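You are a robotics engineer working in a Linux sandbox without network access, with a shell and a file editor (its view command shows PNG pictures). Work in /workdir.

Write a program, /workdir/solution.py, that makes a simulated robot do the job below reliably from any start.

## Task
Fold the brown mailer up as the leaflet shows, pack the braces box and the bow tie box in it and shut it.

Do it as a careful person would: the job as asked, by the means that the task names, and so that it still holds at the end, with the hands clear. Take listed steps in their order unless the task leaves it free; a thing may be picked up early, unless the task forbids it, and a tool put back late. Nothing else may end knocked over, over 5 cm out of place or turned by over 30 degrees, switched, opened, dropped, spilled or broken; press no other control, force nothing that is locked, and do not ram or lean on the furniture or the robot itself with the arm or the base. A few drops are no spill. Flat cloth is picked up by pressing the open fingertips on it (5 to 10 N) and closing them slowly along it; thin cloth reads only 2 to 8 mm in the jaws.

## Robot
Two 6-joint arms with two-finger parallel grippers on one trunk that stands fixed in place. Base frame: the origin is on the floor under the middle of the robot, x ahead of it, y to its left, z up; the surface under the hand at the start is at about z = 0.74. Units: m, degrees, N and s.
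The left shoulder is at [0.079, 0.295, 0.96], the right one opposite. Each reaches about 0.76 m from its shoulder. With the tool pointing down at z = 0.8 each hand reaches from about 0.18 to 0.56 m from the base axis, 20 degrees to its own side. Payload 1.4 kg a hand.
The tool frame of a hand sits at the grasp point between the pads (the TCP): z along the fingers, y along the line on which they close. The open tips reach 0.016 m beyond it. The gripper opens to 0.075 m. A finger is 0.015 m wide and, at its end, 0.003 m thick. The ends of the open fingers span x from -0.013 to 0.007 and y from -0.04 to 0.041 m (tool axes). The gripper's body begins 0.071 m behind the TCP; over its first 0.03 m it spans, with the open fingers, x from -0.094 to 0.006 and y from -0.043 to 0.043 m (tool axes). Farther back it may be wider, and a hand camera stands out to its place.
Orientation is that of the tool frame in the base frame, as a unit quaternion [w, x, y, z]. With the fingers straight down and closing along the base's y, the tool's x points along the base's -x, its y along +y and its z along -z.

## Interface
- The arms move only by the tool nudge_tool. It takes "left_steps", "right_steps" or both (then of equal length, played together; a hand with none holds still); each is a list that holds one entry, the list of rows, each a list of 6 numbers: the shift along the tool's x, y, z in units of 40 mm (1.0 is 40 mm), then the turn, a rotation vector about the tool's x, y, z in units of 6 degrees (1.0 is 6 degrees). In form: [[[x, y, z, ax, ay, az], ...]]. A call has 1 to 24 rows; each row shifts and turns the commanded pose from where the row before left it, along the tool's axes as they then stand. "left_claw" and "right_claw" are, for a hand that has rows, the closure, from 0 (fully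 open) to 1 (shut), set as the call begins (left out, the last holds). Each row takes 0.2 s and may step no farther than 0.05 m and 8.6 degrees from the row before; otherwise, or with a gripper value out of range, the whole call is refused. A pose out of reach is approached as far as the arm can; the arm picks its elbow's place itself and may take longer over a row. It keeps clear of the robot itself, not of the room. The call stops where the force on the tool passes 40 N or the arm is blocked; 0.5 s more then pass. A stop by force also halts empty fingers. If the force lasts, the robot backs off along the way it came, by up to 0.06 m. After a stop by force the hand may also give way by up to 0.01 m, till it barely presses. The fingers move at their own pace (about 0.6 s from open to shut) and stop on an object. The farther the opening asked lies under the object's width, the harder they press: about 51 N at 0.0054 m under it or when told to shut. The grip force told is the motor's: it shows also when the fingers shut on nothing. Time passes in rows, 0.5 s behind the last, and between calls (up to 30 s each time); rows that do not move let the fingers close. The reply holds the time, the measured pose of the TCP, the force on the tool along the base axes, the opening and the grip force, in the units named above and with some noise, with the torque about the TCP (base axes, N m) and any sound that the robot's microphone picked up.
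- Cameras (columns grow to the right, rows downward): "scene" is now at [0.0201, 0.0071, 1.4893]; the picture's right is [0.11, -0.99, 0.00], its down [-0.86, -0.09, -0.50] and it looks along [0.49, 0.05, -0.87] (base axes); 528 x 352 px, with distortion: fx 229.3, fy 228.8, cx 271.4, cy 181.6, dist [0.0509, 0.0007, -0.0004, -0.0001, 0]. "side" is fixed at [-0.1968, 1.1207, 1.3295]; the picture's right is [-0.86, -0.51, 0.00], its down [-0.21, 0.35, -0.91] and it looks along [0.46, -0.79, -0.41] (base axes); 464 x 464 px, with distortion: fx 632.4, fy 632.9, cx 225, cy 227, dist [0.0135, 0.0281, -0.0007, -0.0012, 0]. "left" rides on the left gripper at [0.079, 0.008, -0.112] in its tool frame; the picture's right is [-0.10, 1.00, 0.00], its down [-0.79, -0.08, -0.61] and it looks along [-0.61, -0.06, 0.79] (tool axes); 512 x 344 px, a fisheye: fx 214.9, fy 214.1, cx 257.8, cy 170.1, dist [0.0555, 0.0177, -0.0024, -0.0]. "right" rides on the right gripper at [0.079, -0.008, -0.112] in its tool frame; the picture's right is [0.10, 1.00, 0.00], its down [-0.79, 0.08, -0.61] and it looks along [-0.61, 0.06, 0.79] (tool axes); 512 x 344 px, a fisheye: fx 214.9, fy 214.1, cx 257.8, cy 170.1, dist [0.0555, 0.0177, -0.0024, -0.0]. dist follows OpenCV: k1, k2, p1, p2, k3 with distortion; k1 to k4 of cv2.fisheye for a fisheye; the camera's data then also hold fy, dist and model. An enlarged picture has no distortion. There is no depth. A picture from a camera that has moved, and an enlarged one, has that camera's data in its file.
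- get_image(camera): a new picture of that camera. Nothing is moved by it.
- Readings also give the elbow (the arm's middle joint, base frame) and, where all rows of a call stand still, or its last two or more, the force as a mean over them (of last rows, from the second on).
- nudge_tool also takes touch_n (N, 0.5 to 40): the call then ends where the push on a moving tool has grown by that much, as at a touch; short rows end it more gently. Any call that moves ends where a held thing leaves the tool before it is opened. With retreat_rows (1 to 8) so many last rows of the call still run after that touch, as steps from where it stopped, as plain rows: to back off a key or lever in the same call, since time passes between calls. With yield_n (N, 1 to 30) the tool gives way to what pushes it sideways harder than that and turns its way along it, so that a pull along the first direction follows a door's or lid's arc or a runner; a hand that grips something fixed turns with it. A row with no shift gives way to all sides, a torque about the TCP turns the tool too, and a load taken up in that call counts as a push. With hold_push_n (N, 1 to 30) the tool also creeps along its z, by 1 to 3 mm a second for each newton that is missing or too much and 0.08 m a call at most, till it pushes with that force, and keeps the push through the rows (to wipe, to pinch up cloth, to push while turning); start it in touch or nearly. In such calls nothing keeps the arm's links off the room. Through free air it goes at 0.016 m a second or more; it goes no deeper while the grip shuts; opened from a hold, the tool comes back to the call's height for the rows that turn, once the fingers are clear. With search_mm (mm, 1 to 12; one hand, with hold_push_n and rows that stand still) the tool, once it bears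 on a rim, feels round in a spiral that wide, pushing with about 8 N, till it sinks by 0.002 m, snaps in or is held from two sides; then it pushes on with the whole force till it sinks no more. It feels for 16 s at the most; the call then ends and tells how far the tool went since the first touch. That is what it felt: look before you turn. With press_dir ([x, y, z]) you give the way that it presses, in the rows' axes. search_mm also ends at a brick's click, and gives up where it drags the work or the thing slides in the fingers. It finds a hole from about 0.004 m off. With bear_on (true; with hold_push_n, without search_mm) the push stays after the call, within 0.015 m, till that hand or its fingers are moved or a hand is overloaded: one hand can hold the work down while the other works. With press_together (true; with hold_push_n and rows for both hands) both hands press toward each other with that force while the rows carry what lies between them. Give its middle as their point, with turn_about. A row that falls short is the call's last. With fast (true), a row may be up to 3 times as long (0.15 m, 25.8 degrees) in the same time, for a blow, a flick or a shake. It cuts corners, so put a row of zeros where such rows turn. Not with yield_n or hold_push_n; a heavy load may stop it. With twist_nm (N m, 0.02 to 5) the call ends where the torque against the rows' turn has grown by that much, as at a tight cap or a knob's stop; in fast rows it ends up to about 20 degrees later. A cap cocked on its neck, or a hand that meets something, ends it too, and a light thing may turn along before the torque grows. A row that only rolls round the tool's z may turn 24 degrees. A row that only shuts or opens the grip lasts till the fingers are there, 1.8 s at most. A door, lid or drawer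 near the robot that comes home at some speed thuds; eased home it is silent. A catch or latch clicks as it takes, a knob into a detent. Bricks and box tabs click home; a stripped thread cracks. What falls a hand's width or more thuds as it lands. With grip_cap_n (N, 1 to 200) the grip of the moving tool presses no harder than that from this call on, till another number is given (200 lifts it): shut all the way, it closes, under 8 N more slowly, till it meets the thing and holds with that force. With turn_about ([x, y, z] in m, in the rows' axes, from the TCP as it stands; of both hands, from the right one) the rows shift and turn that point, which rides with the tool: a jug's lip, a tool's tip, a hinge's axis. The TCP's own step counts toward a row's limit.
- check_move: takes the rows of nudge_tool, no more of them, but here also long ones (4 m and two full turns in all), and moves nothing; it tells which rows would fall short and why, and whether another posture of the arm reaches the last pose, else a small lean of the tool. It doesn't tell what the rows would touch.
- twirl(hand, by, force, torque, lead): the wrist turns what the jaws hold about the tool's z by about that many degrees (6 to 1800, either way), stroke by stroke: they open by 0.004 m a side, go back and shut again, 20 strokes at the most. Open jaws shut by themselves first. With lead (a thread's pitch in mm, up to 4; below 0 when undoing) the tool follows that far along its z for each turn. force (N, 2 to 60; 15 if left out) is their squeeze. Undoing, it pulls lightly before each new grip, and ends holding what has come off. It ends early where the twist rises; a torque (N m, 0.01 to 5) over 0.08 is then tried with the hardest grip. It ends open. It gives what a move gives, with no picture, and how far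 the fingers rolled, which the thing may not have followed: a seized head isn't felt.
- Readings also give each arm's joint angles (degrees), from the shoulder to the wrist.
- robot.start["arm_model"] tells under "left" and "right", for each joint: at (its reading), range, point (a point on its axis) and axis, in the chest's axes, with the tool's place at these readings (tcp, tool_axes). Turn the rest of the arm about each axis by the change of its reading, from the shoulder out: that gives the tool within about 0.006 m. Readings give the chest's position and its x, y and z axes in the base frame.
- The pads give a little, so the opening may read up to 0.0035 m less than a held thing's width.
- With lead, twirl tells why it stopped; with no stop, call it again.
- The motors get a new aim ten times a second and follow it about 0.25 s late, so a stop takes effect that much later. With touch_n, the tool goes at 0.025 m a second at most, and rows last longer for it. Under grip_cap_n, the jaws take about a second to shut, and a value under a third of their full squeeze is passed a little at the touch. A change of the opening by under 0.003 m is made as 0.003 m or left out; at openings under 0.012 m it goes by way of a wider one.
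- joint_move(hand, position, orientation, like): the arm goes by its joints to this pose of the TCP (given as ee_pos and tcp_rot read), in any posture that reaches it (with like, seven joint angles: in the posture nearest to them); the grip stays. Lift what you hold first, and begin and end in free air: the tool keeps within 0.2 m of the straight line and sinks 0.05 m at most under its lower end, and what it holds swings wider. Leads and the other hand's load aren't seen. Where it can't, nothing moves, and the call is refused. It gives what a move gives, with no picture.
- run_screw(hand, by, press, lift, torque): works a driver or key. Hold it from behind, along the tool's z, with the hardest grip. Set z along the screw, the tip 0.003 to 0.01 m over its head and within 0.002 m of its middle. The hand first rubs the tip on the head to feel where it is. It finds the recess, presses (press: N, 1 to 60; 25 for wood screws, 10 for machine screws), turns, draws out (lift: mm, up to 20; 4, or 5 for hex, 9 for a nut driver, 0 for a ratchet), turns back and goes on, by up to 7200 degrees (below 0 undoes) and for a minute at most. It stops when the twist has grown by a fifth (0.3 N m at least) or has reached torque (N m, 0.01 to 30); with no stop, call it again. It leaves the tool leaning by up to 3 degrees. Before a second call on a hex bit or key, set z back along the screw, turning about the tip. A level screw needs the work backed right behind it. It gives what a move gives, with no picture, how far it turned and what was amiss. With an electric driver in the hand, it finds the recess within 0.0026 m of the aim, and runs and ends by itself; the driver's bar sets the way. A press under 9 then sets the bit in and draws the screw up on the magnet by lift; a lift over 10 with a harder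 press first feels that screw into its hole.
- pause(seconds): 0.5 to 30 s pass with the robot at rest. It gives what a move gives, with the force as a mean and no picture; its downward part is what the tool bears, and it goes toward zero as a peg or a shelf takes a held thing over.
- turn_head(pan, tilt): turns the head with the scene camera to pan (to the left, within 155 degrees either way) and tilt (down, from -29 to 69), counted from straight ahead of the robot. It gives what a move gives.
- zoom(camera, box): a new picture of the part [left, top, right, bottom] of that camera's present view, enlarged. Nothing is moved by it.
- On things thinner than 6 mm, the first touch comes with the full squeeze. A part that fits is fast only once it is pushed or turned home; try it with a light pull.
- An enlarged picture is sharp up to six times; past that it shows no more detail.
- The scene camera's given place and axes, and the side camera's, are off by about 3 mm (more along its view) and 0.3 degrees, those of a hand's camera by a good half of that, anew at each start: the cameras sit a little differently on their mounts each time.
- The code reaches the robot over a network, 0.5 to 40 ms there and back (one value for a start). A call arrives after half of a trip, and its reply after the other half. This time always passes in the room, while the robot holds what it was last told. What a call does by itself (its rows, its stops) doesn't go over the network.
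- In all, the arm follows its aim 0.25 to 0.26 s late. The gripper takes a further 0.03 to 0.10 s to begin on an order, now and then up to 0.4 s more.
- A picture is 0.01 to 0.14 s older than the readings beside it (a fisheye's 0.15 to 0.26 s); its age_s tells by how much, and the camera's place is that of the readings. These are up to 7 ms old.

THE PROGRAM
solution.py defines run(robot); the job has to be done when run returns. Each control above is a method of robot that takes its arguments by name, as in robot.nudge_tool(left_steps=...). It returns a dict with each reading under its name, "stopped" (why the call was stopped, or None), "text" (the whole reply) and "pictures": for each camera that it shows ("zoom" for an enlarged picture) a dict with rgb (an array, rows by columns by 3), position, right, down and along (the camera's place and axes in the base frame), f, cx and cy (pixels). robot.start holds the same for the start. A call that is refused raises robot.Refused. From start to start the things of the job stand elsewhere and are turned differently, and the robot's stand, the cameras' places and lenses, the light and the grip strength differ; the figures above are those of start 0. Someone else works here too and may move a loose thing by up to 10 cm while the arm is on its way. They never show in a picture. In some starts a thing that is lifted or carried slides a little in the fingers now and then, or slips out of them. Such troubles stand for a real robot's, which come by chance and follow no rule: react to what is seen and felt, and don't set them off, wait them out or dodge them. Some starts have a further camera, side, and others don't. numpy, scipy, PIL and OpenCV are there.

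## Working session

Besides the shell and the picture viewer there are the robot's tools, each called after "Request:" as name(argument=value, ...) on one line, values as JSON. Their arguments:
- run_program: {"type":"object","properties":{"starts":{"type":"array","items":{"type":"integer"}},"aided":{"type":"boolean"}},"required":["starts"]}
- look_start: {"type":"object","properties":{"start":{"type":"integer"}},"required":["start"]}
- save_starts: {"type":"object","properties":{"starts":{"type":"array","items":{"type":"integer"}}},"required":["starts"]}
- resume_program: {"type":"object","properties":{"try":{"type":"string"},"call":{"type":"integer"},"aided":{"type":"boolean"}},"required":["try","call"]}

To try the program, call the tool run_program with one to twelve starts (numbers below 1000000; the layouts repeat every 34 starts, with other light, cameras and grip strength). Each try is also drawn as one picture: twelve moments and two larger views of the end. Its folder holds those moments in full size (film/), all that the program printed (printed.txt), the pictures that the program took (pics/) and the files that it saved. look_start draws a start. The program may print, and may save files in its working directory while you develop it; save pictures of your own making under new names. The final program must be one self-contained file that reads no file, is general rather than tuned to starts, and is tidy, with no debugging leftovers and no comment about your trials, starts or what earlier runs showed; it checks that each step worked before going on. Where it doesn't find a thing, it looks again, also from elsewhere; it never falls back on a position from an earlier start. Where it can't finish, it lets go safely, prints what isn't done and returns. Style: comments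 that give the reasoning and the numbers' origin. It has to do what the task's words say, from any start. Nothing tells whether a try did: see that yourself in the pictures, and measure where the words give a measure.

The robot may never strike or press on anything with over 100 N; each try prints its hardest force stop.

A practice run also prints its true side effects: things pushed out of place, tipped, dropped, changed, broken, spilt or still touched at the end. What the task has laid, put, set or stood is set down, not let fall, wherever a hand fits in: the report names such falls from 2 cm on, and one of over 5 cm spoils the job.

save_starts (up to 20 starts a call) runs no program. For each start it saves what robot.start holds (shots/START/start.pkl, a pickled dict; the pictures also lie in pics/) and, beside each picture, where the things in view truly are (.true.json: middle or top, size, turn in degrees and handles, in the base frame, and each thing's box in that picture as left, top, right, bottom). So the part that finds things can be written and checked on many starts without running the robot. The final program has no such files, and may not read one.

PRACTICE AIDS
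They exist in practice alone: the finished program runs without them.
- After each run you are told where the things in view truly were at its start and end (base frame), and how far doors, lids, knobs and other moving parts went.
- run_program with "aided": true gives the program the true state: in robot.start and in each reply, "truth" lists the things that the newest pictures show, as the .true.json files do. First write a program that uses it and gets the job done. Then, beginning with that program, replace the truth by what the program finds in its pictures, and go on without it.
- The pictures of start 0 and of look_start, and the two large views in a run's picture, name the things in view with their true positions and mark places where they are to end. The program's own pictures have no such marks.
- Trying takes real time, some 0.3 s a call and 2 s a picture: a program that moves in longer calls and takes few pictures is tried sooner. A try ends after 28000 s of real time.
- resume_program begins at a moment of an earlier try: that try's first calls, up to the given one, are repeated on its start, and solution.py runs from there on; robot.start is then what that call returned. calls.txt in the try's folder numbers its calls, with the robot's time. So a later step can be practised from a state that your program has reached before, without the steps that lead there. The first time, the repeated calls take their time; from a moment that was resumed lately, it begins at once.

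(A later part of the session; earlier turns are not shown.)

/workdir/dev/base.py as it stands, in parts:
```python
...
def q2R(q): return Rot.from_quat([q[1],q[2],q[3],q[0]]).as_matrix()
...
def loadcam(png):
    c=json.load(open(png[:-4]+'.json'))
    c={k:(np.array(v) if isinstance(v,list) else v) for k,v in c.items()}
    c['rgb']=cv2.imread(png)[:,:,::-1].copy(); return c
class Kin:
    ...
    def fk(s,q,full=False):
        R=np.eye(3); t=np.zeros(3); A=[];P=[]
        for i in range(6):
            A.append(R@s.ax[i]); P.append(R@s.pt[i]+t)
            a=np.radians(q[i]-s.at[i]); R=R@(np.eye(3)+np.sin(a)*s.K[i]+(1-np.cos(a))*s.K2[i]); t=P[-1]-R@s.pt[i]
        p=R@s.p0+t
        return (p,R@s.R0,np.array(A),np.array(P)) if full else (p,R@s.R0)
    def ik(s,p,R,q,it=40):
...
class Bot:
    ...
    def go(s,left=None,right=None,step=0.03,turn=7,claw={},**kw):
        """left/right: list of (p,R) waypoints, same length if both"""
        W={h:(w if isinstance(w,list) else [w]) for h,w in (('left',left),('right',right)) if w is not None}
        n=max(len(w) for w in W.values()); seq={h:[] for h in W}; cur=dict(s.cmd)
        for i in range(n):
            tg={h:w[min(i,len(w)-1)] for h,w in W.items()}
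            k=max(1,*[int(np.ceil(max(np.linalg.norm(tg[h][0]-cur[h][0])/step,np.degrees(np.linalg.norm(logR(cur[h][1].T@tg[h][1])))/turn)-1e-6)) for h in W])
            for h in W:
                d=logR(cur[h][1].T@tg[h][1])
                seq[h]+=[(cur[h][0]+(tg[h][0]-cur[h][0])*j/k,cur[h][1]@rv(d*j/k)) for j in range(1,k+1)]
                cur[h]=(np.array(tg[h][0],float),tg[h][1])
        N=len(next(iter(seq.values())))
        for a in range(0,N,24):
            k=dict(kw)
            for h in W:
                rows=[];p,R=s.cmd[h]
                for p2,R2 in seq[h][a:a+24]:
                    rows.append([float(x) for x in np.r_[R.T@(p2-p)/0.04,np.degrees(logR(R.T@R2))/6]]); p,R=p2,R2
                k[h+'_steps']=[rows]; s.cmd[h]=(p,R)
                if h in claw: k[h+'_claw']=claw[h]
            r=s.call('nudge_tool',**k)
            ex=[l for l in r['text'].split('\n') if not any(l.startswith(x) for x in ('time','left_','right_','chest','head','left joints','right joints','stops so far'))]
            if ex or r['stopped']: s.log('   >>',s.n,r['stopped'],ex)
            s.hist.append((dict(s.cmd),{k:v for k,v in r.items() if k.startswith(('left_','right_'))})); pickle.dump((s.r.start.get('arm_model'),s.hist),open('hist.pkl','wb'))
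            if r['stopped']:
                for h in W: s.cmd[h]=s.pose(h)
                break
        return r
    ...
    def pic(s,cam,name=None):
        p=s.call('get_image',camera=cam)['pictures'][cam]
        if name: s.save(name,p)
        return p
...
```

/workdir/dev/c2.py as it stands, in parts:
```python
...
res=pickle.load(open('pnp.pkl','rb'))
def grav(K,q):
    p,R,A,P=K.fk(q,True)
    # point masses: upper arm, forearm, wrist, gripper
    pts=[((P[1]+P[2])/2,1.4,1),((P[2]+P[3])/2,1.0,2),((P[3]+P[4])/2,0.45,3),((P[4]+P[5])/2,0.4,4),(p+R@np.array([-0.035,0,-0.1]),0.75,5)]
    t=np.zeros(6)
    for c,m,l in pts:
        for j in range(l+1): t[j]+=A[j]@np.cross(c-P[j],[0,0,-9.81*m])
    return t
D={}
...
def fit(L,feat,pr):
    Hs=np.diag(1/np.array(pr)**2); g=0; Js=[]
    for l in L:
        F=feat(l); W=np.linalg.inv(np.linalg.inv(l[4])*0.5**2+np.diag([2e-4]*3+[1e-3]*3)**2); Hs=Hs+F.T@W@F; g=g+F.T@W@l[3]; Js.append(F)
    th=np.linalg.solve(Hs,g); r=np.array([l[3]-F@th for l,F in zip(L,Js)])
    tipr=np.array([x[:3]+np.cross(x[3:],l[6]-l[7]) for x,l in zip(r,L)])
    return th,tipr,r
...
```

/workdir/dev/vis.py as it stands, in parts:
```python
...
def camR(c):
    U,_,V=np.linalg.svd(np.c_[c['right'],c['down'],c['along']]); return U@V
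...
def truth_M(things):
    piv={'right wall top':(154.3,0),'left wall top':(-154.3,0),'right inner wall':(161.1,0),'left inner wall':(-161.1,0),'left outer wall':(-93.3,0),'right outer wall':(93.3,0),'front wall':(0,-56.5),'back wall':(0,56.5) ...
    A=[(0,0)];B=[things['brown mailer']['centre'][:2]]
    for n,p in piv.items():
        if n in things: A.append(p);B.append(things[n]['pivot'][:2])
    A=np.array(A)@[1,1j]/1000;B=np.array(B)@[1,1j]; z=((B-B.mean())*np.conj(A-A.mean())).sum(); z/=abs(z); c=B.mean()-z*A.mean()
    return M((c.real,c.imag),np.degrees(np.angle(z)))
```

```bash
cd /workdir/dev; cat > c3.py <<'E'
from c2 import *
for k,L in D.items():
    for i,l in enumerate(L):
        dq=l[0]-L[i-1][0] if i else 0*l[0]
        L[i]=l+(np.tanh(dq/1.),)
    base=lambda l:np.c_[l[1],l[2],(l[1]*l[5])[:,1:4]]; pb=[.05]*6+[.002]*3+[.004]*3+[.02]*3
    print(k)
    for name,feat,pr in (('dir',lambda l:np.c_[base(l),l[1]*l[9]],pb+[.01]*6),
      ('gain',lambda l:np.c_[base(l),l[1]*np.radians(l[0]-[0,20,90,60,90,0])],pb+[.02]*6),
      ('gain+dir',lambda l:np.c_[base(l),l[1]*np.radians(l[0]-[0,20,90,60,90,0]),l[1]*l[9]],pb+[.02]*12)):
        th,t,r=fit(L,feat,pr)
        print('  ',name,'tip',(t.std(0)*1000).round(2),'rot',np.degrees(r[:,3:].std(0)).round(2),'cam',(th[6:9]*1000).round(1),np.degrees(th[12:]).round(2))
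E
python3 c3.py
```

```text
(2, 'left')
   dir tip [0.65 0.76 0.88] rot [0.14 0.11 0.16] cam [-2.8 -1.6  2.4] [ 0.05  0.17  0.3  -0.02 -0.06 -0.01  0.02 -0.1  -0.03]
   gain tip [0.53 0.71 0.89] rot [0.14 0.11 0.17] cam [-3.  -1.5  2.6] [-0.2   0.33  0.28 -0.16  0.76 -0.46 -0.18 -0.47  0.01]
   gain+dir tip [0.54 0.71 0.83] rot [0.14 0.1  0.16] cam [-2.9 -1.6  2.4] [-0.21  0.36  0.25 -0.09  0.99 -0.45 -0.25 -0.36  0.03 -0.02 -0.06  0.    0.02 -0.04 -0.04]
(2, 'right')
   dir tip [0.82 1.36 0.58] rot [0.14 0.16 0.14] cam [-2.3  2.2  0.3] [-0.04  0.14  0.55 -0.09 -0.04  0.02  0.01 -0.03 -0.01]
   gain tip [0.67 0.98 0.57] rot [0.14 0.18 0.21] cam [-2.2  2.1 -1.3] [-0.09  0.17  0.36 -0.7  -0.11 -0.17 -0.13  0.13 -0.  ]
   gain+dir tip [0.68 0.95 0.56] rot [0.14 0.17 0.2 ] cam [-2.2  2.1 -1.3] [-0.08  0.17  0.35 -0.75 -0.06 -0.19 -0.15  0.28  0.    0.01 -0.04  0.02  0.01 -0.07 -0.  ]
(33, 'left')
   dir tip [1.34 1.75 1.04] rot [0.48 0.29 0.21] cam [-0.5  0.   0.5] [ 0.14  0.13  0.31  0.07 -0.14 -0.1  -0.05 -0.14 -0.07]
   gain tip [1.32 1.04 1.16] rot [0.45 0.26 0.2 ] cam [-1.  -0.4 -0. ] [-0.45  0.4  -0.    0.71  2.74 -1.35 -1.07 -0.35 -0.06]
   gain+dir tip [1.33 0.99 1.13] rot [0.43 0.27 0.2 ] cam [-1.  -0.3 -0.5] [-0.47  0.44 -0.22  0.82  2.91 -1.48 -1.25 -0.25 -0.04 -0.05 -0.13 -0.02 -0.01 -0.05 -0.03]
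(33, 'right')
   dir tip [0.59 0.83 0.79] rot [0.16 0.1  0.15] cam [-3.1  1.9  2. ] [ 0.02  0.13  0.49 -0.08 -0.05 -0.07 -0.09 -0.02  0.02]
   gain tip [0.56 0.84 0.82] rot [0.15 0.11 0.15] cam [-3.1  2.   1.8] [-0.09  0.31 -0.39 -0.23  0.51 -0.38 -1.22 -0.06  0.01]
   gain+dir tip [0.53 0.81 0.79] rot [0.15 0.1  0.15] cam [-3.1  2.   2. ] [-0.1   0.33 -0.34  0.    0.74 -0.22 -1.06 -0.01 -0.   -0.08 -0.04 -0.05 -0.05 -0.02  0.01]
(20, 'left')
   dir tip [0.68 1.21 0.69] rot [0.2  0.15 0.14] cam [-0.2 -0.4  1.3] [-0.03  0.06  0.66 -0.13 -0.01 -0.04 -0.01 -0.04 -0.  ]
   gain tip [0.62 1.01 0.68] rot [0.2  0.14 0.18] cam [-0.1 -0.3  0.4] [-0.04  0.1   0.65 -0.86 -0.02  0.04  0.2   0.06 -0.01]
   gain+dir tip [0.61 0.96 0.69] rot [0.19 0.14 0.17] cam [-0.1 -0.4  0.3] [-0.04  0.09  0.66 -0.7   0.05  0.08  0.21  0.14 -0.02 -0.05 -0.02 -0.05 -0.01 -0.05  0.02]
(20, 'right')
   dir tip [0.69 0.83 1.04] rot [0.13 0.12 0.13] cam [-3.   2.6  3.8] [-0.01  0.24  0.55 -0.01 -0.04 -0.03  0.06 -0.08 -0.03]
   gain tip [0.66 0.77 1.05] rot [0.15 0.11 0.14] cam [-3.1  2.7  3.6] [-0.    0.08  0.78 -0.22 -0.33 -0.27  0.22 -0.16  0.01]
   gain+dir tip [0.66 0.73 1.04] rot [0.14 0.13 0.14] cam [-3.1  2.7  3.5] [-0.01  0.11  0.75 -0.24 -0.24 -0.26  0.14 -0.06  0.02  0.01 -0.04 -0.01  0.04 -0.07 -0.03]
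```

```bash
cd /workdir/dev; cat > c4.py <<'E'
from c2 import *
from scipy.optimize import least_squares
DD={}
for s in (2,33,20):
    am=pickle.load(open(f'/workdir/runs/015_start{s}/arm.pkl','rb'))
    for h in ('left','right'):
        K=Kin(am[h]); L=[]
        for (ss,n),(o,rd,cam) in res.items():
            if ss!=s or not n.startswith(h) or o['n']<100 or o['n']<0.85*o['ng']: continue
            q=np.array(rd[h+'_joint angles'])[Kin.J]; p,R,A,P=K.fk(q,True); W=np.linalg.inv(np.linalg.inv(o['H'])*0.5**2+np.diag([3e-4]*3+[1e-3]*3)**2)
            L.append(dict(q=q,cl=R.T@(cam['position']-p),Cl=R.T@camR(cam),c=o['cam']['position'],C=camR(o['cam']),W=np.linalg.cholesky(W).T,g=grav(K,q),dq=np.tanh(q-L[-1]['q']) if L else q*0,sd=np.sqrt(np.diag(np.linalg.inv(o['H'])))*0.25))
        DD[s,h]=(K,L)
def pred(K,l,th):
    dq=th[:6].copy(); dq[1:5]+=th[18:22]*l['g'][1:5]; dq+=th[22:28]*l['dq']; dq[3:]+=th[28:31]*np.tanh(l['g'][3:]/0.05)
    p,R=K.fk(l['q']+dq); Rb=rv(np.radians(th[15:18])); o=np.array([0.4,0,0.74]); p=o+Rb@(p-o)+th[12:15]/1000; R=Rb@R
    return p,p+R@(l['cl']+th[6:9]/1000),R@rv(np.radians(th[9:12]))@l['Cl']
def go(k,pr):
    K,L=DD[k]; pr=np.array(pr,float); on=pr>0
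    def full(t): th=np.zeros(len(pr)); th[on]=t*pr[on]; return th
    def rr(t):
        th=full(t); o=[]
        for l in L:
            p,c,C=pred(K,l,th); o.append((l['c']-c,cv2.Rodrigues(l['C']@C.T)[0].ravel(),p-c))
        return o
    f=lambda t:np.concatenate([l['W']@np.r_[a,b] for l,(a,b,_) in zip(L,rr(t))]+[t])
    r=least_squares(f,np.zeros(on.sum()),method='lm',max_nfev=200); o=rr(r.x); th=full(r.x)
    tp=np.array([a+np.cross(b,d) for a,b,d in o])
    print(k,'cost %.0f'%r.cost,'tip',(tp.std(0)*1000).round(2),'off',th[:6].round(1),'cam',th[6:9].round(1),th[9:12].round(2),'rest',th[12:][on[12:]].round(2))
    return tp
if __name__=='__main__':
  print(np.median([l['sd'] for l in DD[2,'left'][1]],0)*1000)
  b=[3]*6+[2]*3+[.3]*3
  for name,pr in (('xy yaw flex',b+[1,1,0,0,0,.2]+[1]*4+[0]*9),('base6',b+[3,3,3,.5,.5,.2]+[1]*4+[0]*9),('dir',b+[1,1,0,0,0,.2]+[1]*4+[.3]*9)):
    print(name)
    for k in DD: go(k,pr)
E
time python3 c4.py
```

```text
[0.1195 0.14   0.139  0.5108 0.4535 0.3094]
xy yaw flex
(2, 'left') cost 474 tip [0.58 0.79 0.94] off [-0.8 -0.1 -0.4 -0.6 -1.5 -0. ] cam [-2.9 -1.5  3.2] [-0.14 -0.11 -0.  ] rest [-1.53  0.71  0.16  0.02  0.17  0.38  0.75]
(2, 'right') cost 302 tip [0.64 0.86 0.53] off [ 0.7 -0.4  0.2  0.2  2.7  1.3] cam [-2.   2.1  0.2] [-0.08 -0.22 -0.05] rest [ 4.48  3.51  0.11 -0.    0.13  0.48  0.45]
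(33, 'left') cost 665 tip [0.87 0.95 0.84] off [ 1.3 -0.8 -0.4 -3.9  3.1  4.2] cam [-0.2  0.1  0.7] [ 0.02 -0.26 -0.06] rest [-9.06  4.29  0.83  0.04  0.22  0.57  0.47]
(33, 'right') cost 422 tip [0.7  0.73 0.78] off [-0.4 -0.6  0.4 -0.7 -0.2  0.3] cam [-3.2  1.9  1.7] [-0.06 -0.14 -0.09] rest [2.   1.34 0.1  0.05 0.11 0.55 0.27]
(20, 'left') cost 420 tip [0.69 0.9  0.63] off [ 0.1 -0.5  0.4  0.1  1.7  1.9] cam [-0.1 -0.2  1.3] [ 0.05 -0.19  0.02] rest [ 4.32 -2.99 -0.2   0.02  0.08  0.55  0.34]
(20, 'right') cost 462 tip [0.64 0.93 1.08] off [-0.   1.  -1.7  0.1  1.  -0.2] cam [-3.1  2.6  4.2] [-0.09  0.05 -0.09] rest [-1.02 -0.01 -0.21 -0.01  0.24  0.48  0.3 ]
base6
(2, 'left') cost 214 tip [0.55 0.66 0.46] off [-0.9  0.7 -0.6 -0.6 -2.1  0.2] cam [-2.9 -1.2  2.5] [-0.09 -0.13  0.01] rest [ 1.87  0.12  4.11  0.1  -1.02 -0.04  0.    0.21  0.34  0.92]
(2, 'right') cost 204 tip [0.53 0.73 0.46] off [ 0.8 -0.4  0.2  0.7  2.6  1.3] cam [-1.9  2.  -1. ] [-0.05 -0.19 -0.06] rest [ 7.68  3.83  0.83  0.13 -0.73  0.08  0.03  0.09  0.54  0.87]
(33, 'left') cost 213 tip [0.77 0.6  0.38] off [ 0.8  0.2 -0.1 -3.7  2.4  4.5] cam [-0.5  0.4 -0.5] [ 0.08 -0.2  -0.08] rest [-6.78  0.48  6.66 -0.19 -1.36  0.14  0.05  0.13  0.48  0.83]
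(33, 'right') cost 181 tip [0.56 0.51 0.32] off [-0.3 -0.1  0.4 -0.4 -0.7  0.5] cam [-3.3  1.7  1.2] [-0.06 -0.1  -0.07] rest [ 5.6   0.47  2.78 -0.11 -0.94  0.12  0.04  0.07  0.6   0.91]
(20, 'left') cost 198 tip [0.52 0.67 0.37] off [0.2 0.  0.5 0.5 1.3 2. ] cam [ 0.1 -0.2  0.3] [ 0.05 -0.18 -0.01] rest [ 9.91 -2.84  4.24 -0.12 -1.25 -0.16  0.05  0.04  0.66  0.88]
(20, 'right') cost 187 tip [0.55 0.67 0.51] off [-0.1  1.5 -1.5  0.4  0.3  0.1] cam [-3.   2.3  3.4] [-0.13  0.04 -0.08] rest [ 3.4   1.51  4.55  0.12 -1.23  0.04 -0.    0.18  0.56  0.85]
dir
(2, 'left') cost 410 tip [0.59 0.77 0.86] off [-0.7 -0.2 -0.2 -0.7 -1.5  0. ] cam [-2.8 -1.5  2.6] [-0.15 -0.1   0.01] rest [-1.76  0.95  0.14  0.04  0.11  0.39  0.34 -0.03 -0.06 -0.    0.02 -0.06 -0.04  0.07  0.06 -0.19]
(2, 'right') cost 274 tip [0.61 0.82 0.51] off [ 0.7 -0.5  0.4  0.2  2.7  1.3] cam [-2.  2. -0.] [-0.08 -0.24 -0.06] rest [ 4.51  3.55  0.11  0.01  0.11  0.42  0.1  -0.01 -0.05 -0.03  0.03 -0.05  0.    0.08  0.02  0.04]
(33, 'left') cost 589 tip [0.87 0.87 0.82] off [ 1.3 -0.9  0.1 -3.9  3.1  4.2] cam [-0.2  0.1  0.3] [ 0.03 -0.24 -0.07] rest [-8.94  4.11  0.85  0.05  0.14  0.21  0.16 -0.01 -0.08 -0.07 -0.07 -0.03 -0.07  0.14  0.07 -0.1 ]
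(33, 'right') cost 368 tip [0.63 0.68 0.78] off [-0.4 -0.5  0.3 -0.7 -0.2  0.3] cam [-3.1  1.9  1.4] [-0.06 -0.11 -0.1 ] rest [ 1.65  1.09  0.09  0.04  0.12  0.42 -0.24 -0.04 -0.05 -0.06 -0.06  0.02 -0.    0.05  0.16 -0.11]
(20, 'left') cost 348 tip [0.6  0.8  0.63] off [ 0.1 -0.1  0.4  0.1  1.7  1.9] cam [-0.  -0.3  0.7] [ 0.05 -0.18  0.04] rest [ 3.75 -2.62 -0.17  0.    0.05  0.29 -0.34 -0.08 -0.03 -0.06 -0.02 -0.07 -0.03  0.1   0.13 -0.11]
(20, 'right') cost 410 tip [0.64 0.84 1.06] off [-0.   0.9 -1.6 -0.1  1.  -0.2] cam [-3.   2.6  3.8] [-0.1   0.11 -0.08] rest [-0.89  0.15 -0.22 -0.01  0.24  0.62 -0.28 -0.   -0.05 -0.02  0.07 -0.05 -0.04 -0.    0.15 -0.04]
real	0m16.260s
user	0m16.343s
sys	0m0.068s
```

```bash
cd /workdir/dev; cat > k1.py <<'E'
from base import *
import glob
X=[];Y=[]
for d in sorted(glob.glob('/workdir/runs/01[1-3]*')):
    am,H=pickle.load(open(d+'/hist.pkl','rb'))
    for h in ('left','right'):
        K=Kin(am[h])
        for cmd,r in H:
            q0=np.array(r[h+'_joint angles'])[Kin.J]
            q,_=K.ik(np.array(r[h+'_ee_pos']),q2R(r[h+'_tcp_rot']),q0); qc,e=K.ik(*cmd[h],q0)
            p,R,A,P=K.fk(q,True); J=np.vstack([np.cross(A,p-P).T,A.T])
            if np.abs(qc-q).max()<15: X.append(np.radians(qc-q)); Y.append(-J.T@np.r_[r[h+'_ft_force'],r[h+'_moment']])
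X=np.array(X);Y=np.array(Y); print(len(X))
for j in range(6):
    w=np.ones(len(X))
    for _ in range(10):
        c=np.polyfit(X[:,j],Y[:,j],1,w=w); r=Y[:,j]-np.polyval(c,X[:,j]); w=1/np.sqrt(1+(r/0.1)**2)
    print(j,c.round(2),'mad',np.median(np.abs(r)).round(3),'range deg',np.degrees(np.percentile(X[:,j],[2,25,75,98])).round(2),'tau',np.percentile(Y[:,j],[2,25,75,98]).round(2))
E
python3 k1.py
```

```text
183
0 [232.46   0.45] mad 0.234 range deg [-0.25 -0.05  0.29  0.43] tau [-0.62 -0.01  1.81  2.41]
1 [375.64  -0.08] mad 0.616 range deg [-0.25  0.06  1.32  1.42] tau [-0.74 -0.    8.64  9.18]
2 [265.41   0.77] mad 0.896 range deg [-0.56 -0.05  0.58  0.76] tau [-1.41 -0.13  4.23  4.65]
3 [13.18 -0.03] mad 0.117 range deg [-2.46 -2.26 -0.27  0.46] tau [-1.13 -0.61 -0.11  0.57]
4 [14.81  0.08] mad 0.086 range deg [-1.87 -0.29  0.86  1.97] tau [-0.5  -0.    0.4   0.66]
5 [ 8.04 -0.04] mad 0.032 range deg [-0.55 -0.12  0.17  0.98] tau [-0.17 -0.07  0.01  0.16]
```

```bash
mkdir -p /workdir/src; cd /workdir/src; cat > geom.py <<'E'
import numpy as np
import cv2
from scipy.ndimage import map_coordinates
from scipy.optimize import least_squares
from scipy.spatial.transform import Rotation

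# Lengths are in mm and angles in degrees, except in the robot's own calls.
TABLE = 740.0
HANDS = ("left", "right")
UP = np.array([0.0, 0.0, 1.0])


def vec(*v):
    return np.array(v, float)


def unit(v):
    v = np.asarray(v, float)
    return v / np.linalg.norm(v)


def cos(a):
    return np.cos(np.radians(a))


def sin(a):
    return np.sin(np.radians(a))


def rot(v):
    """Rotation matrix of a rotation vector in degrees."""
    return cv2.Rodrigues(np.radians(np.asarray(v, float)))[0]


def rotvec(R):
    return np.degrees(cv2.Rodrigues(np.ascontiguousarray(R))[0].ravel())


def square_up(M):
    U, _, V = np.linalg.svd(M)
    return U @ V


def axes(z, x):
    """The frame with this z whose x is nearest to the x given."""
    z = unit(z)
    x = unit(np.asarray(x, float) - z * np.dot(x, z))
    return np.c_[x, np.cross(z, x), z]


def wrap(a):
    return (a + 180) % 360 - 180


class Pose:
    def __init__(self, p=(0, 0, 0), R=np.eye(3)):
        self.p, self.R = np.array(p, float), np.array(R, float)

    def __mul__(self, other):
        if isinstance(other, Pose):
            return Pose(self.p + self.R @ other.p, self.R @ other.R)
        return self.p + np.asarray(other, float) @ self.R.T

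    def inv(self):
        return Pose(-self.R.T @ self.p, self.R.T)

    def shifted(self, d):
        return Pose(self.p + d, self.R)

    def towards(self, other, t):
        return Pose(self.p + t * (other.p - self.p), self.R @ rot(t * rotvec(self.R.T @ other.R)))

    @property
    def yaw(self):
        return np.degrees(np.arctan2(self.R[1, 0], self.R[0, 0]))


def on_table(x, y, yaw):
    return Pose((x, y, TABLE), rot((0, 0, yaw)))


def turn_about(point, v):
    R = rot(v)
    return Pose(point - R @ np.asarray(point, float), R)
E
cat > arm.py <<'E'
from geom import *
# ---
JOINTS = [0, 1, 3, 4, 5, 6]  # the third of the seven entries is a dummy
STIFFNESS = vec(300, 350, 300, 14, 14, 9)  # N m per rad, from force readings against lag
# Error model of an arm, as (mean, spread): joint zeros, camera mount (shift, turn),
# shoulder mount (shift, turn) and the give of four joints per N m of their own weight.
ERROR_MEAN = np.r_[np.zeros(6), 0, 0, 1, 0, -0.1, 0, 0, 0, -2.5, 0, -1.05, 0, 0.03, 0.12, 0.53, 0.85]
ERROR_SPREAD = np.r_[1, 1, 1, 2.5, 2.5, 2.5, 2, 2, 2, .15, .15, .15, 6, 4, 2, .2, .3, .2, .03, .06, .12, .2]


class Arm:
    def __init__(self, name, start):
        model, chest = start["arm_model"][name], 1000 * vec(*start["chest position"])
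        self.name, self.side = name, 1 if name == "left" else -1
        self.zero = np.array(model["at"])[JOINTS]
        self.low, self.high = np.array(model["range"])[JOINTS].T
        self.points = 1000 * np.array(model["point"])[JOINTS] + chest
        self.axes = np.array([unit(model["axis"][j]) for j in JOINTS])
        self.tool = Pose(1000 * np.array(model["tcp"]) + chest, square_up(np.array(model["tool_axes"]).T))
        self.error = ERROR_MEAN.copy()

    def chain(self, q):
        R, t, A, P = np.eye(3), np.zeros(3), np.zeros((6, 3)), np.zeros((6, 3))
        for j, turn in enumerate(self.axes * (q - self.zero)[:, None]):
            A[j], P[j] = R @ self.axes[j], R @ self.points[j] + t
            R = R @ rot(turn)
            t = P[j] - R @ self.points[j]
        return Pose(t, R) * self.tool, A, P

    def solve(self, pose, q, rounds=40):
        """Joint angles for a pose, and by how much it is missed (mm; 1 degree counts as 2.6)."""
        for _ in range(rounds):
            now, A, P = self.chain(q)
            e = np.r_[pose.p - now.p, 150 * np.radians(rotvec(pose.R @ now.R.T))]
            if e @ e < 1e-3:
                break
            J = np.vstack([np.cross(A, now.p - P).T, 150 * A.T])
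            dq = np.degrees(np.linalg.solve(J.T @ J + 10 * np.eye(6), J.T @ e))
            q = np.clip(q + dq * min(1, 25 / np.abs(dq).max()), self.low - 10, self.high + 10)
        return q, np.linalg.norm(e)

    def weight_torque(self, q):
        tool, A, P = self.chain(q)
        centres = np.vstack([(P[1:5] + P[2:6]) / 2, tool * (-35, 0, -100)])
        masses = vec(1.4, 1.0, 0.45, 0.4, 0.75)
        return vec(*[A[j] @ np.cross(masses[j - 1:] @ (centres[j - 1:] - P[j]), -9.81e-3 * UP) for j in range(1, 5)])

    def bend(self, torque, error):
        return error[:6] + np.r_[0, error[18:] * torque, 0]

    def mount(self, error):
        return turn_about(self.points[0], error[15:18]).shifted(error[12:15])

    def true_pose(self, q, error=None, torque=None):
        error = self.error if error is None else error
        torque = self.weight_torque(q) if torque is None else torque
        return self.mount(error) * self.chain(q + self.bend(torque, error))[0]

    def joints_for(self, pose, q):
        """The readings at which the tool truly is at this pose, and the miss."""
        q, miss = self.solve(self.mount(self.error).inv() * pose, q)
        return q - self.bend(self.weight_torque(q), self.error), miss

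    def margin(self, q):
        return min((q - self.low).min(), (self.high - q).min())

    def first_guess(self, pose):
        d = pose.p - self.points[0]
        q = vec(np.degrees(np.arctan2(d[1], d[0])) * self.axes[0, 2], 35, 85, 60, 90, 0)
        return q

    def give(self, q, point, force):
        """Joint lead with which the tool's point pushes with this force."""
        tool, A, P = self.chain(q)
        return np.degrees(np.cross(A, tool * point - P) @ force / 1000 / STIFFNESS)

    def read(self, reply):
        w, x, y, z = reply[self.name + "_tcp_rot"]
        reading = Pose(1000 * vec(*reply[self.name + "_ee_pos"]), Rotation.from_quat([x, y, z, w]).as_matrix())
        self.reading = reading
        self.q = self.solve(reading, np.array(reply[self.name + "_joint angles"])[JOINTS])[0]
        self.force = vec(*reply[self.name + "_ft_force"])
        self.gap = 1000 * reply[self.name + "_finger_gap"]

    @property
    def pose(self):
        return self.true_pose(self.q)


class Stopped(Exception):
    pass


class Hands:
    """Moves the arms along paths given in true poses."""

    def __init__(self, robot):
        self.robot = robot
        self.arms = {h: Arm(h, robot.start) for h in HANDS}
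        for arm in self.arms.values():
            arm.read(robot.start)
            self.forget_aim(arm)

    def forget_aim(self, arm):
        arm.command, arm.aim, arm.aim_q, arm.push = arm.reading, arm.pose, arm.q, np.zeros(3)

    def call(self, name, **arguments):
        reply = getattr(self.robot, name)(**arguments)
        if "left_ee_pos" in reply:
            for arm in self.arms.values():
                arm.read(reply)
        return reply

    def jump(self, hand, pose):
        arm = self.arms[hand]
        q, _ = arm.joints_for(pose, arm.first_guess(pose))
        command = arm.chain(q)[0]
        x, y, z, w = Rotation.from_matrix(command.R).as_quat()
        reply = self.call("joint_move", hand=hand, position=(command.p / 1000).tolist(), orientation=[w, x, y, z],
                          like=np.insert(q, 2, 0).tolist())
        arm.command, arm.aim, arm.aim_q, arm.push = command, pose, q, np.zeros(3)
        return reply

    def move(self, paths, step=25, turn=7, gaps={}, point=(1.5, 0, 16), **options):
        """paths: for each hand a list of poses or of (pose, force); the hands pass their n-th entries together."""
        paths = {h: [w if isinstance(w, tuple) else (w, np.zeros(3)) for w in (p if isinstance(p, list) else [p])]
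                 for h, p in paths.items()}
        rows = {h: [] for h in paths}
        last = {h: (self.arms[h].aim, self.arms[h].push) for h in paths}
        q = {h: self.arms[h].aim_q for h in paths}
        for i in range(max(map(len, paths.values()))):
            goal = {h: p[min(i, len(p) - 1)] for h, p in paths.items()}
            n = max(max(np.linalg.norm(goal[h][0].p - last[h][0].p) / step,
                        np.linalg.norm(rotvec(last[h][0].R.T @ goal[h][0].R)) / turn,
                        np.linalg.norm(goal[h][1] - last[h][1]) / 3, 1) for h in paths)
            n = int(np.ceil(n - 1e-6))
            for h in paths:
                arm, shift = self.arms[h], Pose(point)
                for t in np.arange(1, n + 1) / n:
                    pose = (last[h][0] * shift).towards(goal[h][0] * shift, t) * shift.inv()
                    push = (1 - t) * last[h][1] + t * np.asarray(goal[h][1], float)
                    q[h], miss = arm.joints_for(pose, q[h])
                    if miss > 1 or arm.margin(q[h]) < -1:
                        raise Stopped(f"the {h} hand cannot reach there {q[h].round()} {miss:.1f}")
                    rows[h].append((arm.chain(q[h] + arm.give(q[h], point, push))[0], pose, q[h], push))
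            last = goal
        for first in range(0, len(rows[h]), 24):
            arguments = dict(options)
            for h in paths:
                arm, steps = self.arms[h], []
                for command, arm.aim, arm.aim_q, arm.push in rows[h][first:first + 24]:
                    d = arm.command.inv() * command
                    steps.append(np.r_[d.p / 40, rotvec(d.R) / 6].tolist())
                    arm.command = command
                arguments[h + "_steps"] = [steps]
                if h in gaps:
                    arguments[h + "_claw"] = float(np.clip(1 - gaps[h] / 75, 0, 1))
            reply = self.call("nudge_tool", **arguments)
            if reply["stopped"]:
                for h in paths:
                    self.forget_aim(self.arms[h])
                break
        return reply
E
cat > see.py <<'E'
from arm import *
# ---
CARD = 3.0


class Camera:
    def __init__(self, picture):
        self.rgb, self.model, self.dist = picture["rgb"], picture.get("model"), picture.get("dist")
        self.f = vec(picture["f"], picture.get("fy", picture["f"]))
        self.centre = vec(picture["cx"], picture["cy"])
        self.pose = Pose(1000 * np.asarray(picture["position"]),
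                         square_up(np.c_[picture["right"], picture["down"], picture["along"]]))
        smooth = cv2.GaussianBlur(self.rgb.astype(np.float32), (0, 0), 0.7) + 2
        self.green, self.green_red, self.blue_red = smooth[..., 1], smooth[..., 1] / smooth[..., 0], smooth[..., 2] / smooth[..., 0]

    def project(self, points, pose=None):
        x, y, z = ((pose or self.pose).inv() * np.atleast_2d(points)).T
        d = self.dist
        if self.model == "fisheye":
            r = np.hypot(x, y) + 1e-9
            t = np.arctan2(r, z)
            k = t * np.polyval([d[3], d[2], d[1], d[0], 1], t * t) / r
            u, v = x * k, y * k
        else:
            u, v = x / np.maximum(z, 1), y / np.maximum(z, 1)
            if d is not None:
                r2 = u * u + v * v
                k = np.polyval([d[4], d[1], d[0], 1], r2)
                u, v = (u * k + 2 * d[2] * u * v + d[3] * (r2 + 2 * u * u),
                        v * k + d[2] * (r2 + 2 * v * v) + 2 * d[3] * u * v)
        return self.centre + self.f * np.c_[u, v]

    def inside(self, uv, border=4):
        return (uv > border).all(-1) & (uv < vec(*self.rgb.shape[1::-1]) - 1 - border).all(-1)

    def sample(self, image, uv):
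        return map_coordinates(image, [uv[..., 1], uv[..., 0]], order=1, mode="nearest")


# The straight cuts of the blank's right half, front to back, and its floor slots.
CUTS = [[(11, -116.8), (89.8, -116.8)], [(89.8, -114.8), (116, -113), (141, -98.5), (141, -62.5)],
        [(141, -57.7), (154.3, -57.7)], [(154.3, -54), (218, -50.5), (218, -42)], [(218, -16), (218, 16)],
        [(218, 42), (218, 50.5), (154.3, 54)], [(154.3, 57.7), (141, 57.7)],
        [(141, 62.5), (141, 98.5), (116, 113), (91, 114.8)],
        [(95, 122), (110, 132), (122, 146), (133, 165), (133, 201), (82, 219), (82, 227)],
        [(77, 228), (77, 258)], [(55, 280), (0, 280)],
        [(84, 17.7), (84, 41.2)], [(88, 41.2), (88, 17.7)], [(84, -41.2), (84, -17.7)], [(88, -17.7), (88, -41.2)]]


def outline_samples(spacing=4):
    """Points on the flat blank's upper rim and the rim's direction there (card on the left)."""
    points, directions = [], []
    for cut in CUTS:
        for a, b in zip(np.array(cut[:-1], float), np.array(cut[1:], float)):
            length, d = np.linalg.norm(b - a), unit(b - a)
            for t in np.linspace(2, length - 2, max(2, int(length / spacing))):
                x, y = a + t * d
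                points += [(x, y, CARD), (-x, y, CARD)]
                directions += [(d[0], d[1], 0), (d[0], -d[1], 0)]
    return np.array(points), np.array(directions)


def find_rim(cam, uv, normal, reach):
    """Along each normal, the step from brown card to red table: its offset in px, and whether there is one."""
    t = np.arange(-reach - 3, reach + 3.01, 0.5)
    line = uv[:, None] + normal[:, None] * t[:, None]
    g, gr, br = (cam.sample(image, line) for image in (cam.green, cam.green_red, cam.blue_red))
    card = (gr > 0.68) & (gr < 0.97) & (br > 0.35) & (br < 0.8)
    drop = np.zeros_like(g)
    drop[:, 6:-6] = (g[:, 4:-8] - g[:, 8:-4]) / (g[:, 4:-8] + 10) * (
        card[:, :-12] & card[:, 2:-10] & ((gr[:, 12:] < 0.66) | (gr[:, 10:-2] < 0.66) | (g[:, 10:-2] < 0.55 * g[:, 2:-10])))
    red_beyond = np.cumsum((gr < 0.62)[:, ::-1], 1)[:, ::-1] > 0
    score = drop * red_beyond * np.exp(-0.25 * (t / reach) ** 2)
    i, k = np.arange(len(uv)), np.clip(score.argmax(1), 3, len(t) - 4)
    near = np.arange(-2, 3)
    w = np.maximum([g[i, k + j - 1] - g[i, k + j + 1] for j in near], 0) ** 2
    return t[k] + 0.5 * near @ w / (w.sum(0) + 1e-9), (score.max(1) > 0.1) & cam.inside(uv)


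def nudged(pose, x):
    return Pose(pose.p + x[:3], rot(x[3:]) @ pose.R)


def locate_camera(cam, guess, reaches=(24, 16, 10, 6, 4, 3, 3), samples=outline_samples()):
    """The camera's pose in the flat blank's frame, its information matrix and the counts of fitting and found rim points."""
    points, directions = samples
    x, prior = np.zeros(6), np.diag(1 / vec(10, 10, 10, 3.5, 3.5, 3.5) ** 2)
    for reach in reaches:
        pose = nudged(guess, x)
        uv = cam.project(points, pose)
        along = cam.project(points + directions, pose) - uv
        normal = np.c_[-along[:, 1], along[:, 0]] / np.linalg.norm(along, axis=1)[:, None]
        offset, found = find_rim(cam, uv, normal, reach)
        found &= (pose.inv() * points)[:, 2] > 20
        if found.sum() < 20:
            return guess, np.eye(6), 0, 0
        seen = (uv + normal * offset[:, None])[found]

        def misfit(x):
            return ((cam.project(points[found], nudged(guess, x)) - seen) * normal[found]).sum(1)

        for scale in (0.3, 0.3, 0.15, 0.15):
            r = misfit(x)
            J = np.array([(misfit(x + 0.01 * e) - r) / 0.01 for e in np.eye(6)]).T
            w = 1 / (1 + (r / (scale * reach)) ** 2)
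            information = J.T @ (J * w[:, None])
            x = x - np.linalg.solve(information + 0.15 * reach * prior, J.T @ (w * r) + 0.15 * reach * prior @ x)
    return nudged(guess, x), information, int((np.abs(misfit(x)) < 1).sum()), int(found.sum())


class Sight:
    """A hand camera's picture with the posture it was taken in."""

    def __init__(self, arm, picture):
        self.arm, self.cam, self.q, self.torque = arm, Camera(picture), arm.q, arm.weight_torque(arm.q)
        self.on_tool = arm.chain(arm.q)[0].inv() * self.cam.pose
        self.cam.pose = self.camera_pose(arm.error)

    def camera_pose(self, error):
        mount = Pose(self.on_tool.p + error[6:9], rot(error[9:12]) @ self.on_tool.R)
        return self.arm.true_pose(self.q, error, self.torque) * mount

    def match(self, blank):
        """Fits the flat blank's outline, starting over from turned guesses where the first does not hold."""
        guess, best = blank.inv() * self.camera_pose(self.arm.error), (None, None, 0, 0)
        for x in np.vstack([np.zeros(3), 3 * np.eye(3), -3 * np.eye(3)]):
            best = max(best, locate_camera(self.cam, nudged(guess, np.r_[0, 0, 0, x])), key=lambda fit: fit[2])
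            if best[2] > max(100, 0.85 * best[3]):
                self.on_blank = best[0]
                noise = 0.25 * np.linalg.inv(best[1]) + np.diag(vec(.4, .4, .4, .08, .08, .08) ** 2)
                self.weight = np.linalg.cholesky(np.linalg.inv(noise)).T
                return True
        return False

    def misfit(self, error, blank):
        expected = blank.inv() * self.camera_pose(error)
        return self.weight @ np.r_[self.on_blank.p - expected.p, rotvec(self.on_blank.R @ expected.R.T)]


def calibrate(arms, sights, blank):
    """Both arms' errors and the blank's place from pictures of the blank."""
    n, start = len(ERROR_MEAN), vec(blank.p[0], blank.p[1], blank.yaw)

    def unpack(x):
        return {h: ERROR_MEAN + ERROR_SPREAD * x[i * n:i * n + n] for i, h in enumerate(HANDS)}, on_table(*start + 10 * x[-3:])

    def misfit(x):
        errors, place = unpack(x)
        return np.concatenate([s.misfit(errors[s.arm.name], place) for s in sights] + [x])

    x = np.concatenate([(arms[h].error - ERROR_MEAN) / ERROR_SPREAD for h in HANDS] + [np.zeros(3)])
    fit = least_squares(misfit, x, method="lm", xtol=1e-3, ftol=1e-3)
    errors, blank = unpack(fit.x)
    for h in HANDS:
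        arms[h].error = errors[h]
    return blank, fit.cost
E
cd /workdir/dev; cat > c5.py <<'E'
import sys; sys.path.insert(0,'/workdir/src')
from see import *
import glob,pickle,json,time
from base import loadcam
from vis import truth_M
np.set_printoptions(precision=2,suppress=True,linewidth=200)
for s in (2,33,20):
    d=f'/workdir/runs/015_start{s}'; st=pickle.load(open(f'/workdir/shots/{s}/start.pkl','rb')); arms={h:Arm(h,st) for h in HANDS}; S={h:[] for h in HANDS}; th={}
    for f in glob.glob(d+'/*t??.json'): th.update(json.load(open(f))['truth'])
    m=truth_M(th); B=on_table(m.c[0]*1000,m.c[1]*1000,m.yaw)
    for h in HANDS:
        for f in sorted(glob.glob(d+f'/{h}??.png')):
            c=loadcam(f); arms[h].read(c['read']); si=Sight(arms[h],c)
            if si.match(B): S[h].append(si)
    for n in (3,5,8,12,30):
        for a in arms.values(): a.error=ERROR_MEAN.copy()
        t=time.time(); B2,cost=calibrate(arms,S['left'][:n]+S['right'][:n],B); o=[]
        for h in HANDS:
            e=[(B2*si.on_blank*si.camera_pose(arms[h].error).inv()*si.arm.true_pose(si.q))*(0,0,16)-si.arm.true_pose(si.q)*(0,0,16) for si in S[h]]
            o.append((np.sqrt(np.mean(np.square(e),0)),arms[h].error[6:9]))
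        print(s,n,'t %.1f cost %.0f'%(time.time()-t,cost),B2.p-B.p,round(B2.yaw-B.yaw,2),*o[0],*o[1])
    for h in HANDS: print((arms[h].error-ERROR_MEAN)/ERROR_SPREAD)
E
python3 c5.py
```

```text
2 3 t 0.2 cost 16 [-4.66 -4.11  0.  ] -0.61 [0.76 0.81 0.68] [-2.22 -1.61  0.82] [3.27 4.7  1.26] [0.26 4.49 1.3 ]
2 5 t 0.3 cost 26 [-4.01 -5.49  0.  ] -0.54 [0.66 0.69 0.69] [-2.57 -1.66  1.55] [0.8  1.14 0.64] [-2.74  2.48  0.44]
2 8 t 0.4 cost 44 [-3.65 -5.27  0.  ] -0.59 [0.69 0.72 0.66] [-2.51 -1.69  1.28] [0.67 0.95 0.53] [-2.5   2.3  -0.03]
2 12 t 0.6 cost 87 [-3.51 -5.24  0.  ] -0.66 [0.6  0.72 0.56] [-2.48 -1.6   1.88] [0.56 0.77 0.47] [-1.74  2.33 -0.91]
2 30 t 1.7 cost 217 [-3.38 -5.12  0.  ] -0.6 [0.55 0.66 0.48] [-2.88 -1.12  2.73] [0.54 0.74 0.48] [-1.97  2.19 -0.92]
[-0.16  0.39 -0.19 -0.2  -0.85  0.11 -1.44 -0.56  0.87 -0.62 -0.3   0.06  0.11 -0.18  0.27  0.28 -0.    0.07 -0.19  0.35 -1.21  0.34]
[ 0.23 -0.13  0.09  0.27  1.03  0.51 -0.98  1.1  -0.96 -0.25 -0.57 -0.16  0.09  0.39 -0.72  0.56  0.86  0.04 -0.24 -0.17 -0.25 -0.02]
33 3 t 0.2 cost 12 [ 4.2  -1.51  0.  ] -0.28 [1.27 0.95 0.59] [-1.07  0.51 -0.03] [2.28 1.2  0.85] [-1.85  0.89  0.69]
33 5 t 0.3 cost 21 [ 3.7  -1.95  0.  ] -0.32 [1.21 0.93 0.41] [-0.43  0.57 -1.36] [0.75 0.52 0.4 ] [-3.31  1.89  1.8 ]
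33 8 t 0.5 cost 43 [ 3.04 -1.88  0.  ] -0.28 [0.99 0.76 0.47] [-0.19  0.48 -1.03] [0.73 0.44 0.39] [-3.37  1.67  1.12]
33 12 t 0.7 cost 64 [ 3.35 -1.93  0.  ] -0.33 [1.01 0.73 0.5 ] [-0.22  0.38 -0.94] [0.66 0.44 0.36] [-3.42  1.69  1.09]
33 30 t 2.1 cost 221 [ 3.32 -2.01  0.  ] -0.35 [0.78 0.64 0.39] [-0.51  0.46 -0.27] [0.57 0.49 0.35] [-3.23  1.78  1.25]
[ 0.94  0.12 -0.23 -1.46  0.96  1.82 -0.26  0.23 -0.63  0.54 -0.61 -0.15 -1.07  0.06 -0.01 -0.81 -0.76 -0.19  0.43  0.27 -0.33 -0.2 ]
[-0.5  -0.06  0.35 -0.15 -0.29  0.18 -1.62  0.89  0.12 -0.45  0.05 -0.12  0.87  0.02  0.03 -0.46  0.22 -0.11  0.51 -0.6   0.53  0.61]
20 3 t 0.2 cost 9 [-3.43  1.8   0.  ] 0.21 [0.98 1.34 0.45] [-0.13  0.33  0.35] [1.34 1.15 0.61] [-3.24  1.01  3.7 ]
20 5 t 0.3 cost 24 [-4.77  2.59  0.  ] 0.24 [1.19 1.04 0.51] [-0.33  0.6  -0.14] [0.78 0.86 0.59] [-3.86  2.05  4.  ]
20 8 t 0.4 cost 54 [-4.65  2.5   0.  ] 0.42 [0.69 0.7  0.63] [ 0.09 -0.48  0.17] [0.76 0.88 0.56] [-3.66  2.16  4.61]
20 12 t 0.6 cost 77 [-4.23  2.5   0.  ] 0.34 [0.67 0.73 0.5 ] [ 0.36 -0.22 -0.3 ] [0.69 0.82 0.53] [-3.59  2.2   4.43]
20 30 t 1.4 cost 199 [-3.42  2.29  0.  ] 0.37 [0.55 0.7  0.38] [ 0.06 -0.23 -0.02] [0.53 0.67 0.51] [-3.04  2.31  3.52]
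[ 0.06  0.23  0.17  0.2   0.51  0.82  0.03 -0.12 -0.51  0.4  -0.55 -0.05  0.35 -0.31 -0.64 -0.38 -0.73 -0.03  0.29 -0.15  0.32  0.15]
[ 0.29  1.21 -1.3   0.18  0.13  0.02 -1.52  1.15  1.26 -0.94  0.92 -0.18 -0.14  0.21 -0.69  0.35 -0.6   0.08 -0.6   0.47  0.51  0.01]
```

```bash
cd /workdir/dev; cat > dbg.py <<'E'
import sys,os,json,pickle,re; sys.path.insert(0,'/workdir/src')
from see import *
np.set_printoptions(precision=1,suppress=True,linewidth=200)
LOG=open('log.txt','w')
def log(*a): print(*a,file=LOG,flush=True)
AB={'front wall':'F','back wall':'B','lid':'lid','tuck flap':'tuck'}
for s_,c_ in (('left','l'),('right','r')):
    for n_,a_ in (('front ear','fe'),('back ear','be'),('outer wall','o'),('wall top','t'),('inner wall','i'),('lid wing','w')): AB[s_+' '+n_]=c_+a_
class Spy:
    """wraps the robot: keeps truth, logs odd replies"""
    def __init__(s,r):
        s.r=r; s.start=r.start; s.Refused=r.Refused; s.n=0; s.T={}; s.seen=[]; s.note(r.start); s.cams={}; s.last=r.start
    def note(s,r):
        if 'truth' in r:
            s.seen=[t['name'].replace('brown mailer ','') for t in r['truth']]
            s.T.update(zip(s.seen,r['truth']))
    def __getattr__(s,name):
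        def f(**k):
            s.n+=1; r=getattr(s.r,name)(**k); s.note(r)
            if name in('nudge_tool','joint_move','pause'):
                s.last=r
                ex=[l for l in r['text'].split('\n') if l.strip() and not l.startswith(('time','left_','right_','chest','head','left joints','right joints','stops so far'))]
                if ex or r['stopped']: log('   >>',s.n,r['stopped'],ex)
            return r
        return f
    def A(s,*ks):
        d={AB[n]:s.T[n]['now'] for n in s.seen if n in AB}
        return ' '.join(f"{k}={d[k]:.0f}" if k in d else k+'=?' for k in (ks or sorted(d)))
    def a(s,k):
        return [s.T[n]['now'] for n in s.T if AB.get(n)==k][0]
    def box(s):
        t=s.T['brown mailer']; return f"c={np.array(t['centre'])*1000} yaw={t['yaw']} tilt={t['tilt']}"
    def snap(s,cam,P=None,rad=150,name=None):
        if cam not in s.cams or P is None or cam in HANDS: p=s.get_image(camera=cam)['pictures'][cam]; s.cams[cam]=Camera(p)
        if P is not None:
            c=s.cams[cam]; u,v=c.project(P)[0]; r=rad*c.f[0]/np.linalg.norm(P-c.pose.p); H,W=c.rgb.shape[:2]; w=r*W/H
            p=s.zoom(camera=cam,box=[float(max(0,u-w)),float(max(0,v-r)),float(min(W,u+w)),float(min(H,v+r))])['pictures']['zoom']
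        if name: cv2.imwrite(name+'.png',p['rgb'][:,:,::-1])
        return p
def start_no(): return int(re.search(r'start(\d+)',os.getcwd()).group(1))
DOWN=np.diag([-1.,1,-1])
def rest(h): return Pose((300,420*(1 if h=='left' else -1),1000),DOWN)
def views(arm,B,n=8):
    C=[]
    for dx,dy in ((-60,60),(40,60),(-60,-40),(40,-40),(0,0)):
        for yaw in range(-160,161,40):
            for tilt in ((0,0),(0,35),(35,0),(-35,0),(0,-25)):
                R=rot((0,0,yaw))@DOWN@rot((*tilt,0)); P=Pose(B.p+(dx,dy*arm.side,110),R)
                c=P*(79,0,-112); al=R@(-0.61,0,0.79)
                if al[2]>-0.55 or np.linalg.norm(c+al*(TABLE-c[2])/al[2]-B*(0,30,0))>120 or (P*(-44,0,-190))[0]<240: continue
                q,miss=arm.joints_for(P,arm.first_guess(P))
                if miss<1 and arm.margin(q)>8: C.append((q,P))
    Q=np.array([c[0] for c in C])*(2,2,2,1,1,.5); I=[int(np.argmin(np.linalg.norm(Q-Q.mean(0),axis=1)))]
    while len(I)<n: I.append(int(np.argmax(np.linalg.norm(Q[:,None]-Q[I],axis=2).min(1))))
    return [C[i][1] for i in sorted(I,key=lambda i:C[i][0][5])]
def setup(robot):
    r=Spy(robot); H=Hands(r); f=f'/workdir/dev/cal{start_no()}.pkl'
    for h in HANDS: H.jump(h,rest(h))
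    if not os.path.exists(f):
        t=r.T['brown mailer']; B=on_table(t['centre'][0]*1000,t['centre'][1]*1000,t['yaw']); S=[]
        for h in HANDS:
            for P in views(H.arms[h],B):
                H.jump(h,P); H.call('pause',seconds=0.5); s=Sight(H.arms[h],H.call('get_image',camera=h)['pictures'][h])
                if s.match(B): S.append(s)
            H.jump(h,rest(h))
        B,cost=calibrate(H.arms,S,B); log('cal',len(S),cost,B.p,B.yaw)
        pickle.dump(({h:H.arms[h].error for h in HANDS},B),open(f,'wb'))
    e,B=pickle.load(open(f,'rb'))
    for h in HANDS: H.arms[h].error=e[h]; H.jump(h,rest(h))
    return r,H,B
TIP=vec(1.5,0,16)
def at(B,p,z,x,off=TIP):
    R=B.R@axes(z,x); return Pose(B*p-R@vec(*off),R)
def where(H,h,B,off=TIP): return B.inv()*(H.arms[h].pose*vec(*off))
E
cat > ../solution.py <<'E'
import sys; sys.path.insert(0,'/workdir/dev')
from dbg import *
def run(robot):
    r,H,B=setup(robot)
    H.call('turn_head',pan=0,tilt=60)
    hold=lambda z:at(B,(45,0,z),(-0.3,0,-1),(0,-1,0))
    H.jump('right',hold(80)); H.move({'right':[hold(8)]},gaps={'right':0})
    for z in (6,4,3,2,1,0):
        H.move({'right':hold(z)}); log('z',z,where(H,'right',B),H.arms['right'].force)
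    H.move({'right':(hold(3),-18*UP)}); log('hold',where(H,'right',B),H.arms['right'].force)
    r.snap('scene',B*(-100,0,20),150)
    L=lambda x,z,t:at(B,(x,0,z),(sin(t),0,-cos(t)),(0,-1,0))
    H.jump('left',L(-230,70,10)); H.move({'left':L(-230,6,10)},gaps={'left':0})
    def step(x,z,t,fx=0,fz=0):
        H.move({'left':(L(x,z,t),B.R@vec(fx,0,fz))},step=5,turn=3)
        log('L',x,z,t,where(H,'left',B),B.R.T@H.arms['left'].force,r.A('lo','lt','li'))
    for a in ((-230,3,10),(-230,1,10),(-230,0,10),(-230,-1,10),(-223,0,10),(-220,0,10,2),(-220,0,10,5),(-220,5,10,5),(-220,10,10,5),(-219,18,10,5),(-216,28,10,4),(-210,38,15,3),(-200,46,20,2),(-185,50,30),(-170,52,40),(-150,52,45),(-130,50,50),(-110,50,50),(-90,50,50)): step(*a)
    r.snap('scene',B*(-100,0,20),120,'s0')
    for a in ((-110,50,50),(-130,50,50),(-160,45,50),(-190,30,50),(-230,25,50)): step(*a)
    r.snap('scene',B*(-100,0,20),120,'s1')
    for t in (10,30): H.call('pause',seconds=t); log('paused',r.A('lo','lt','li'),r.box())
E
```

```text
(no output)
```

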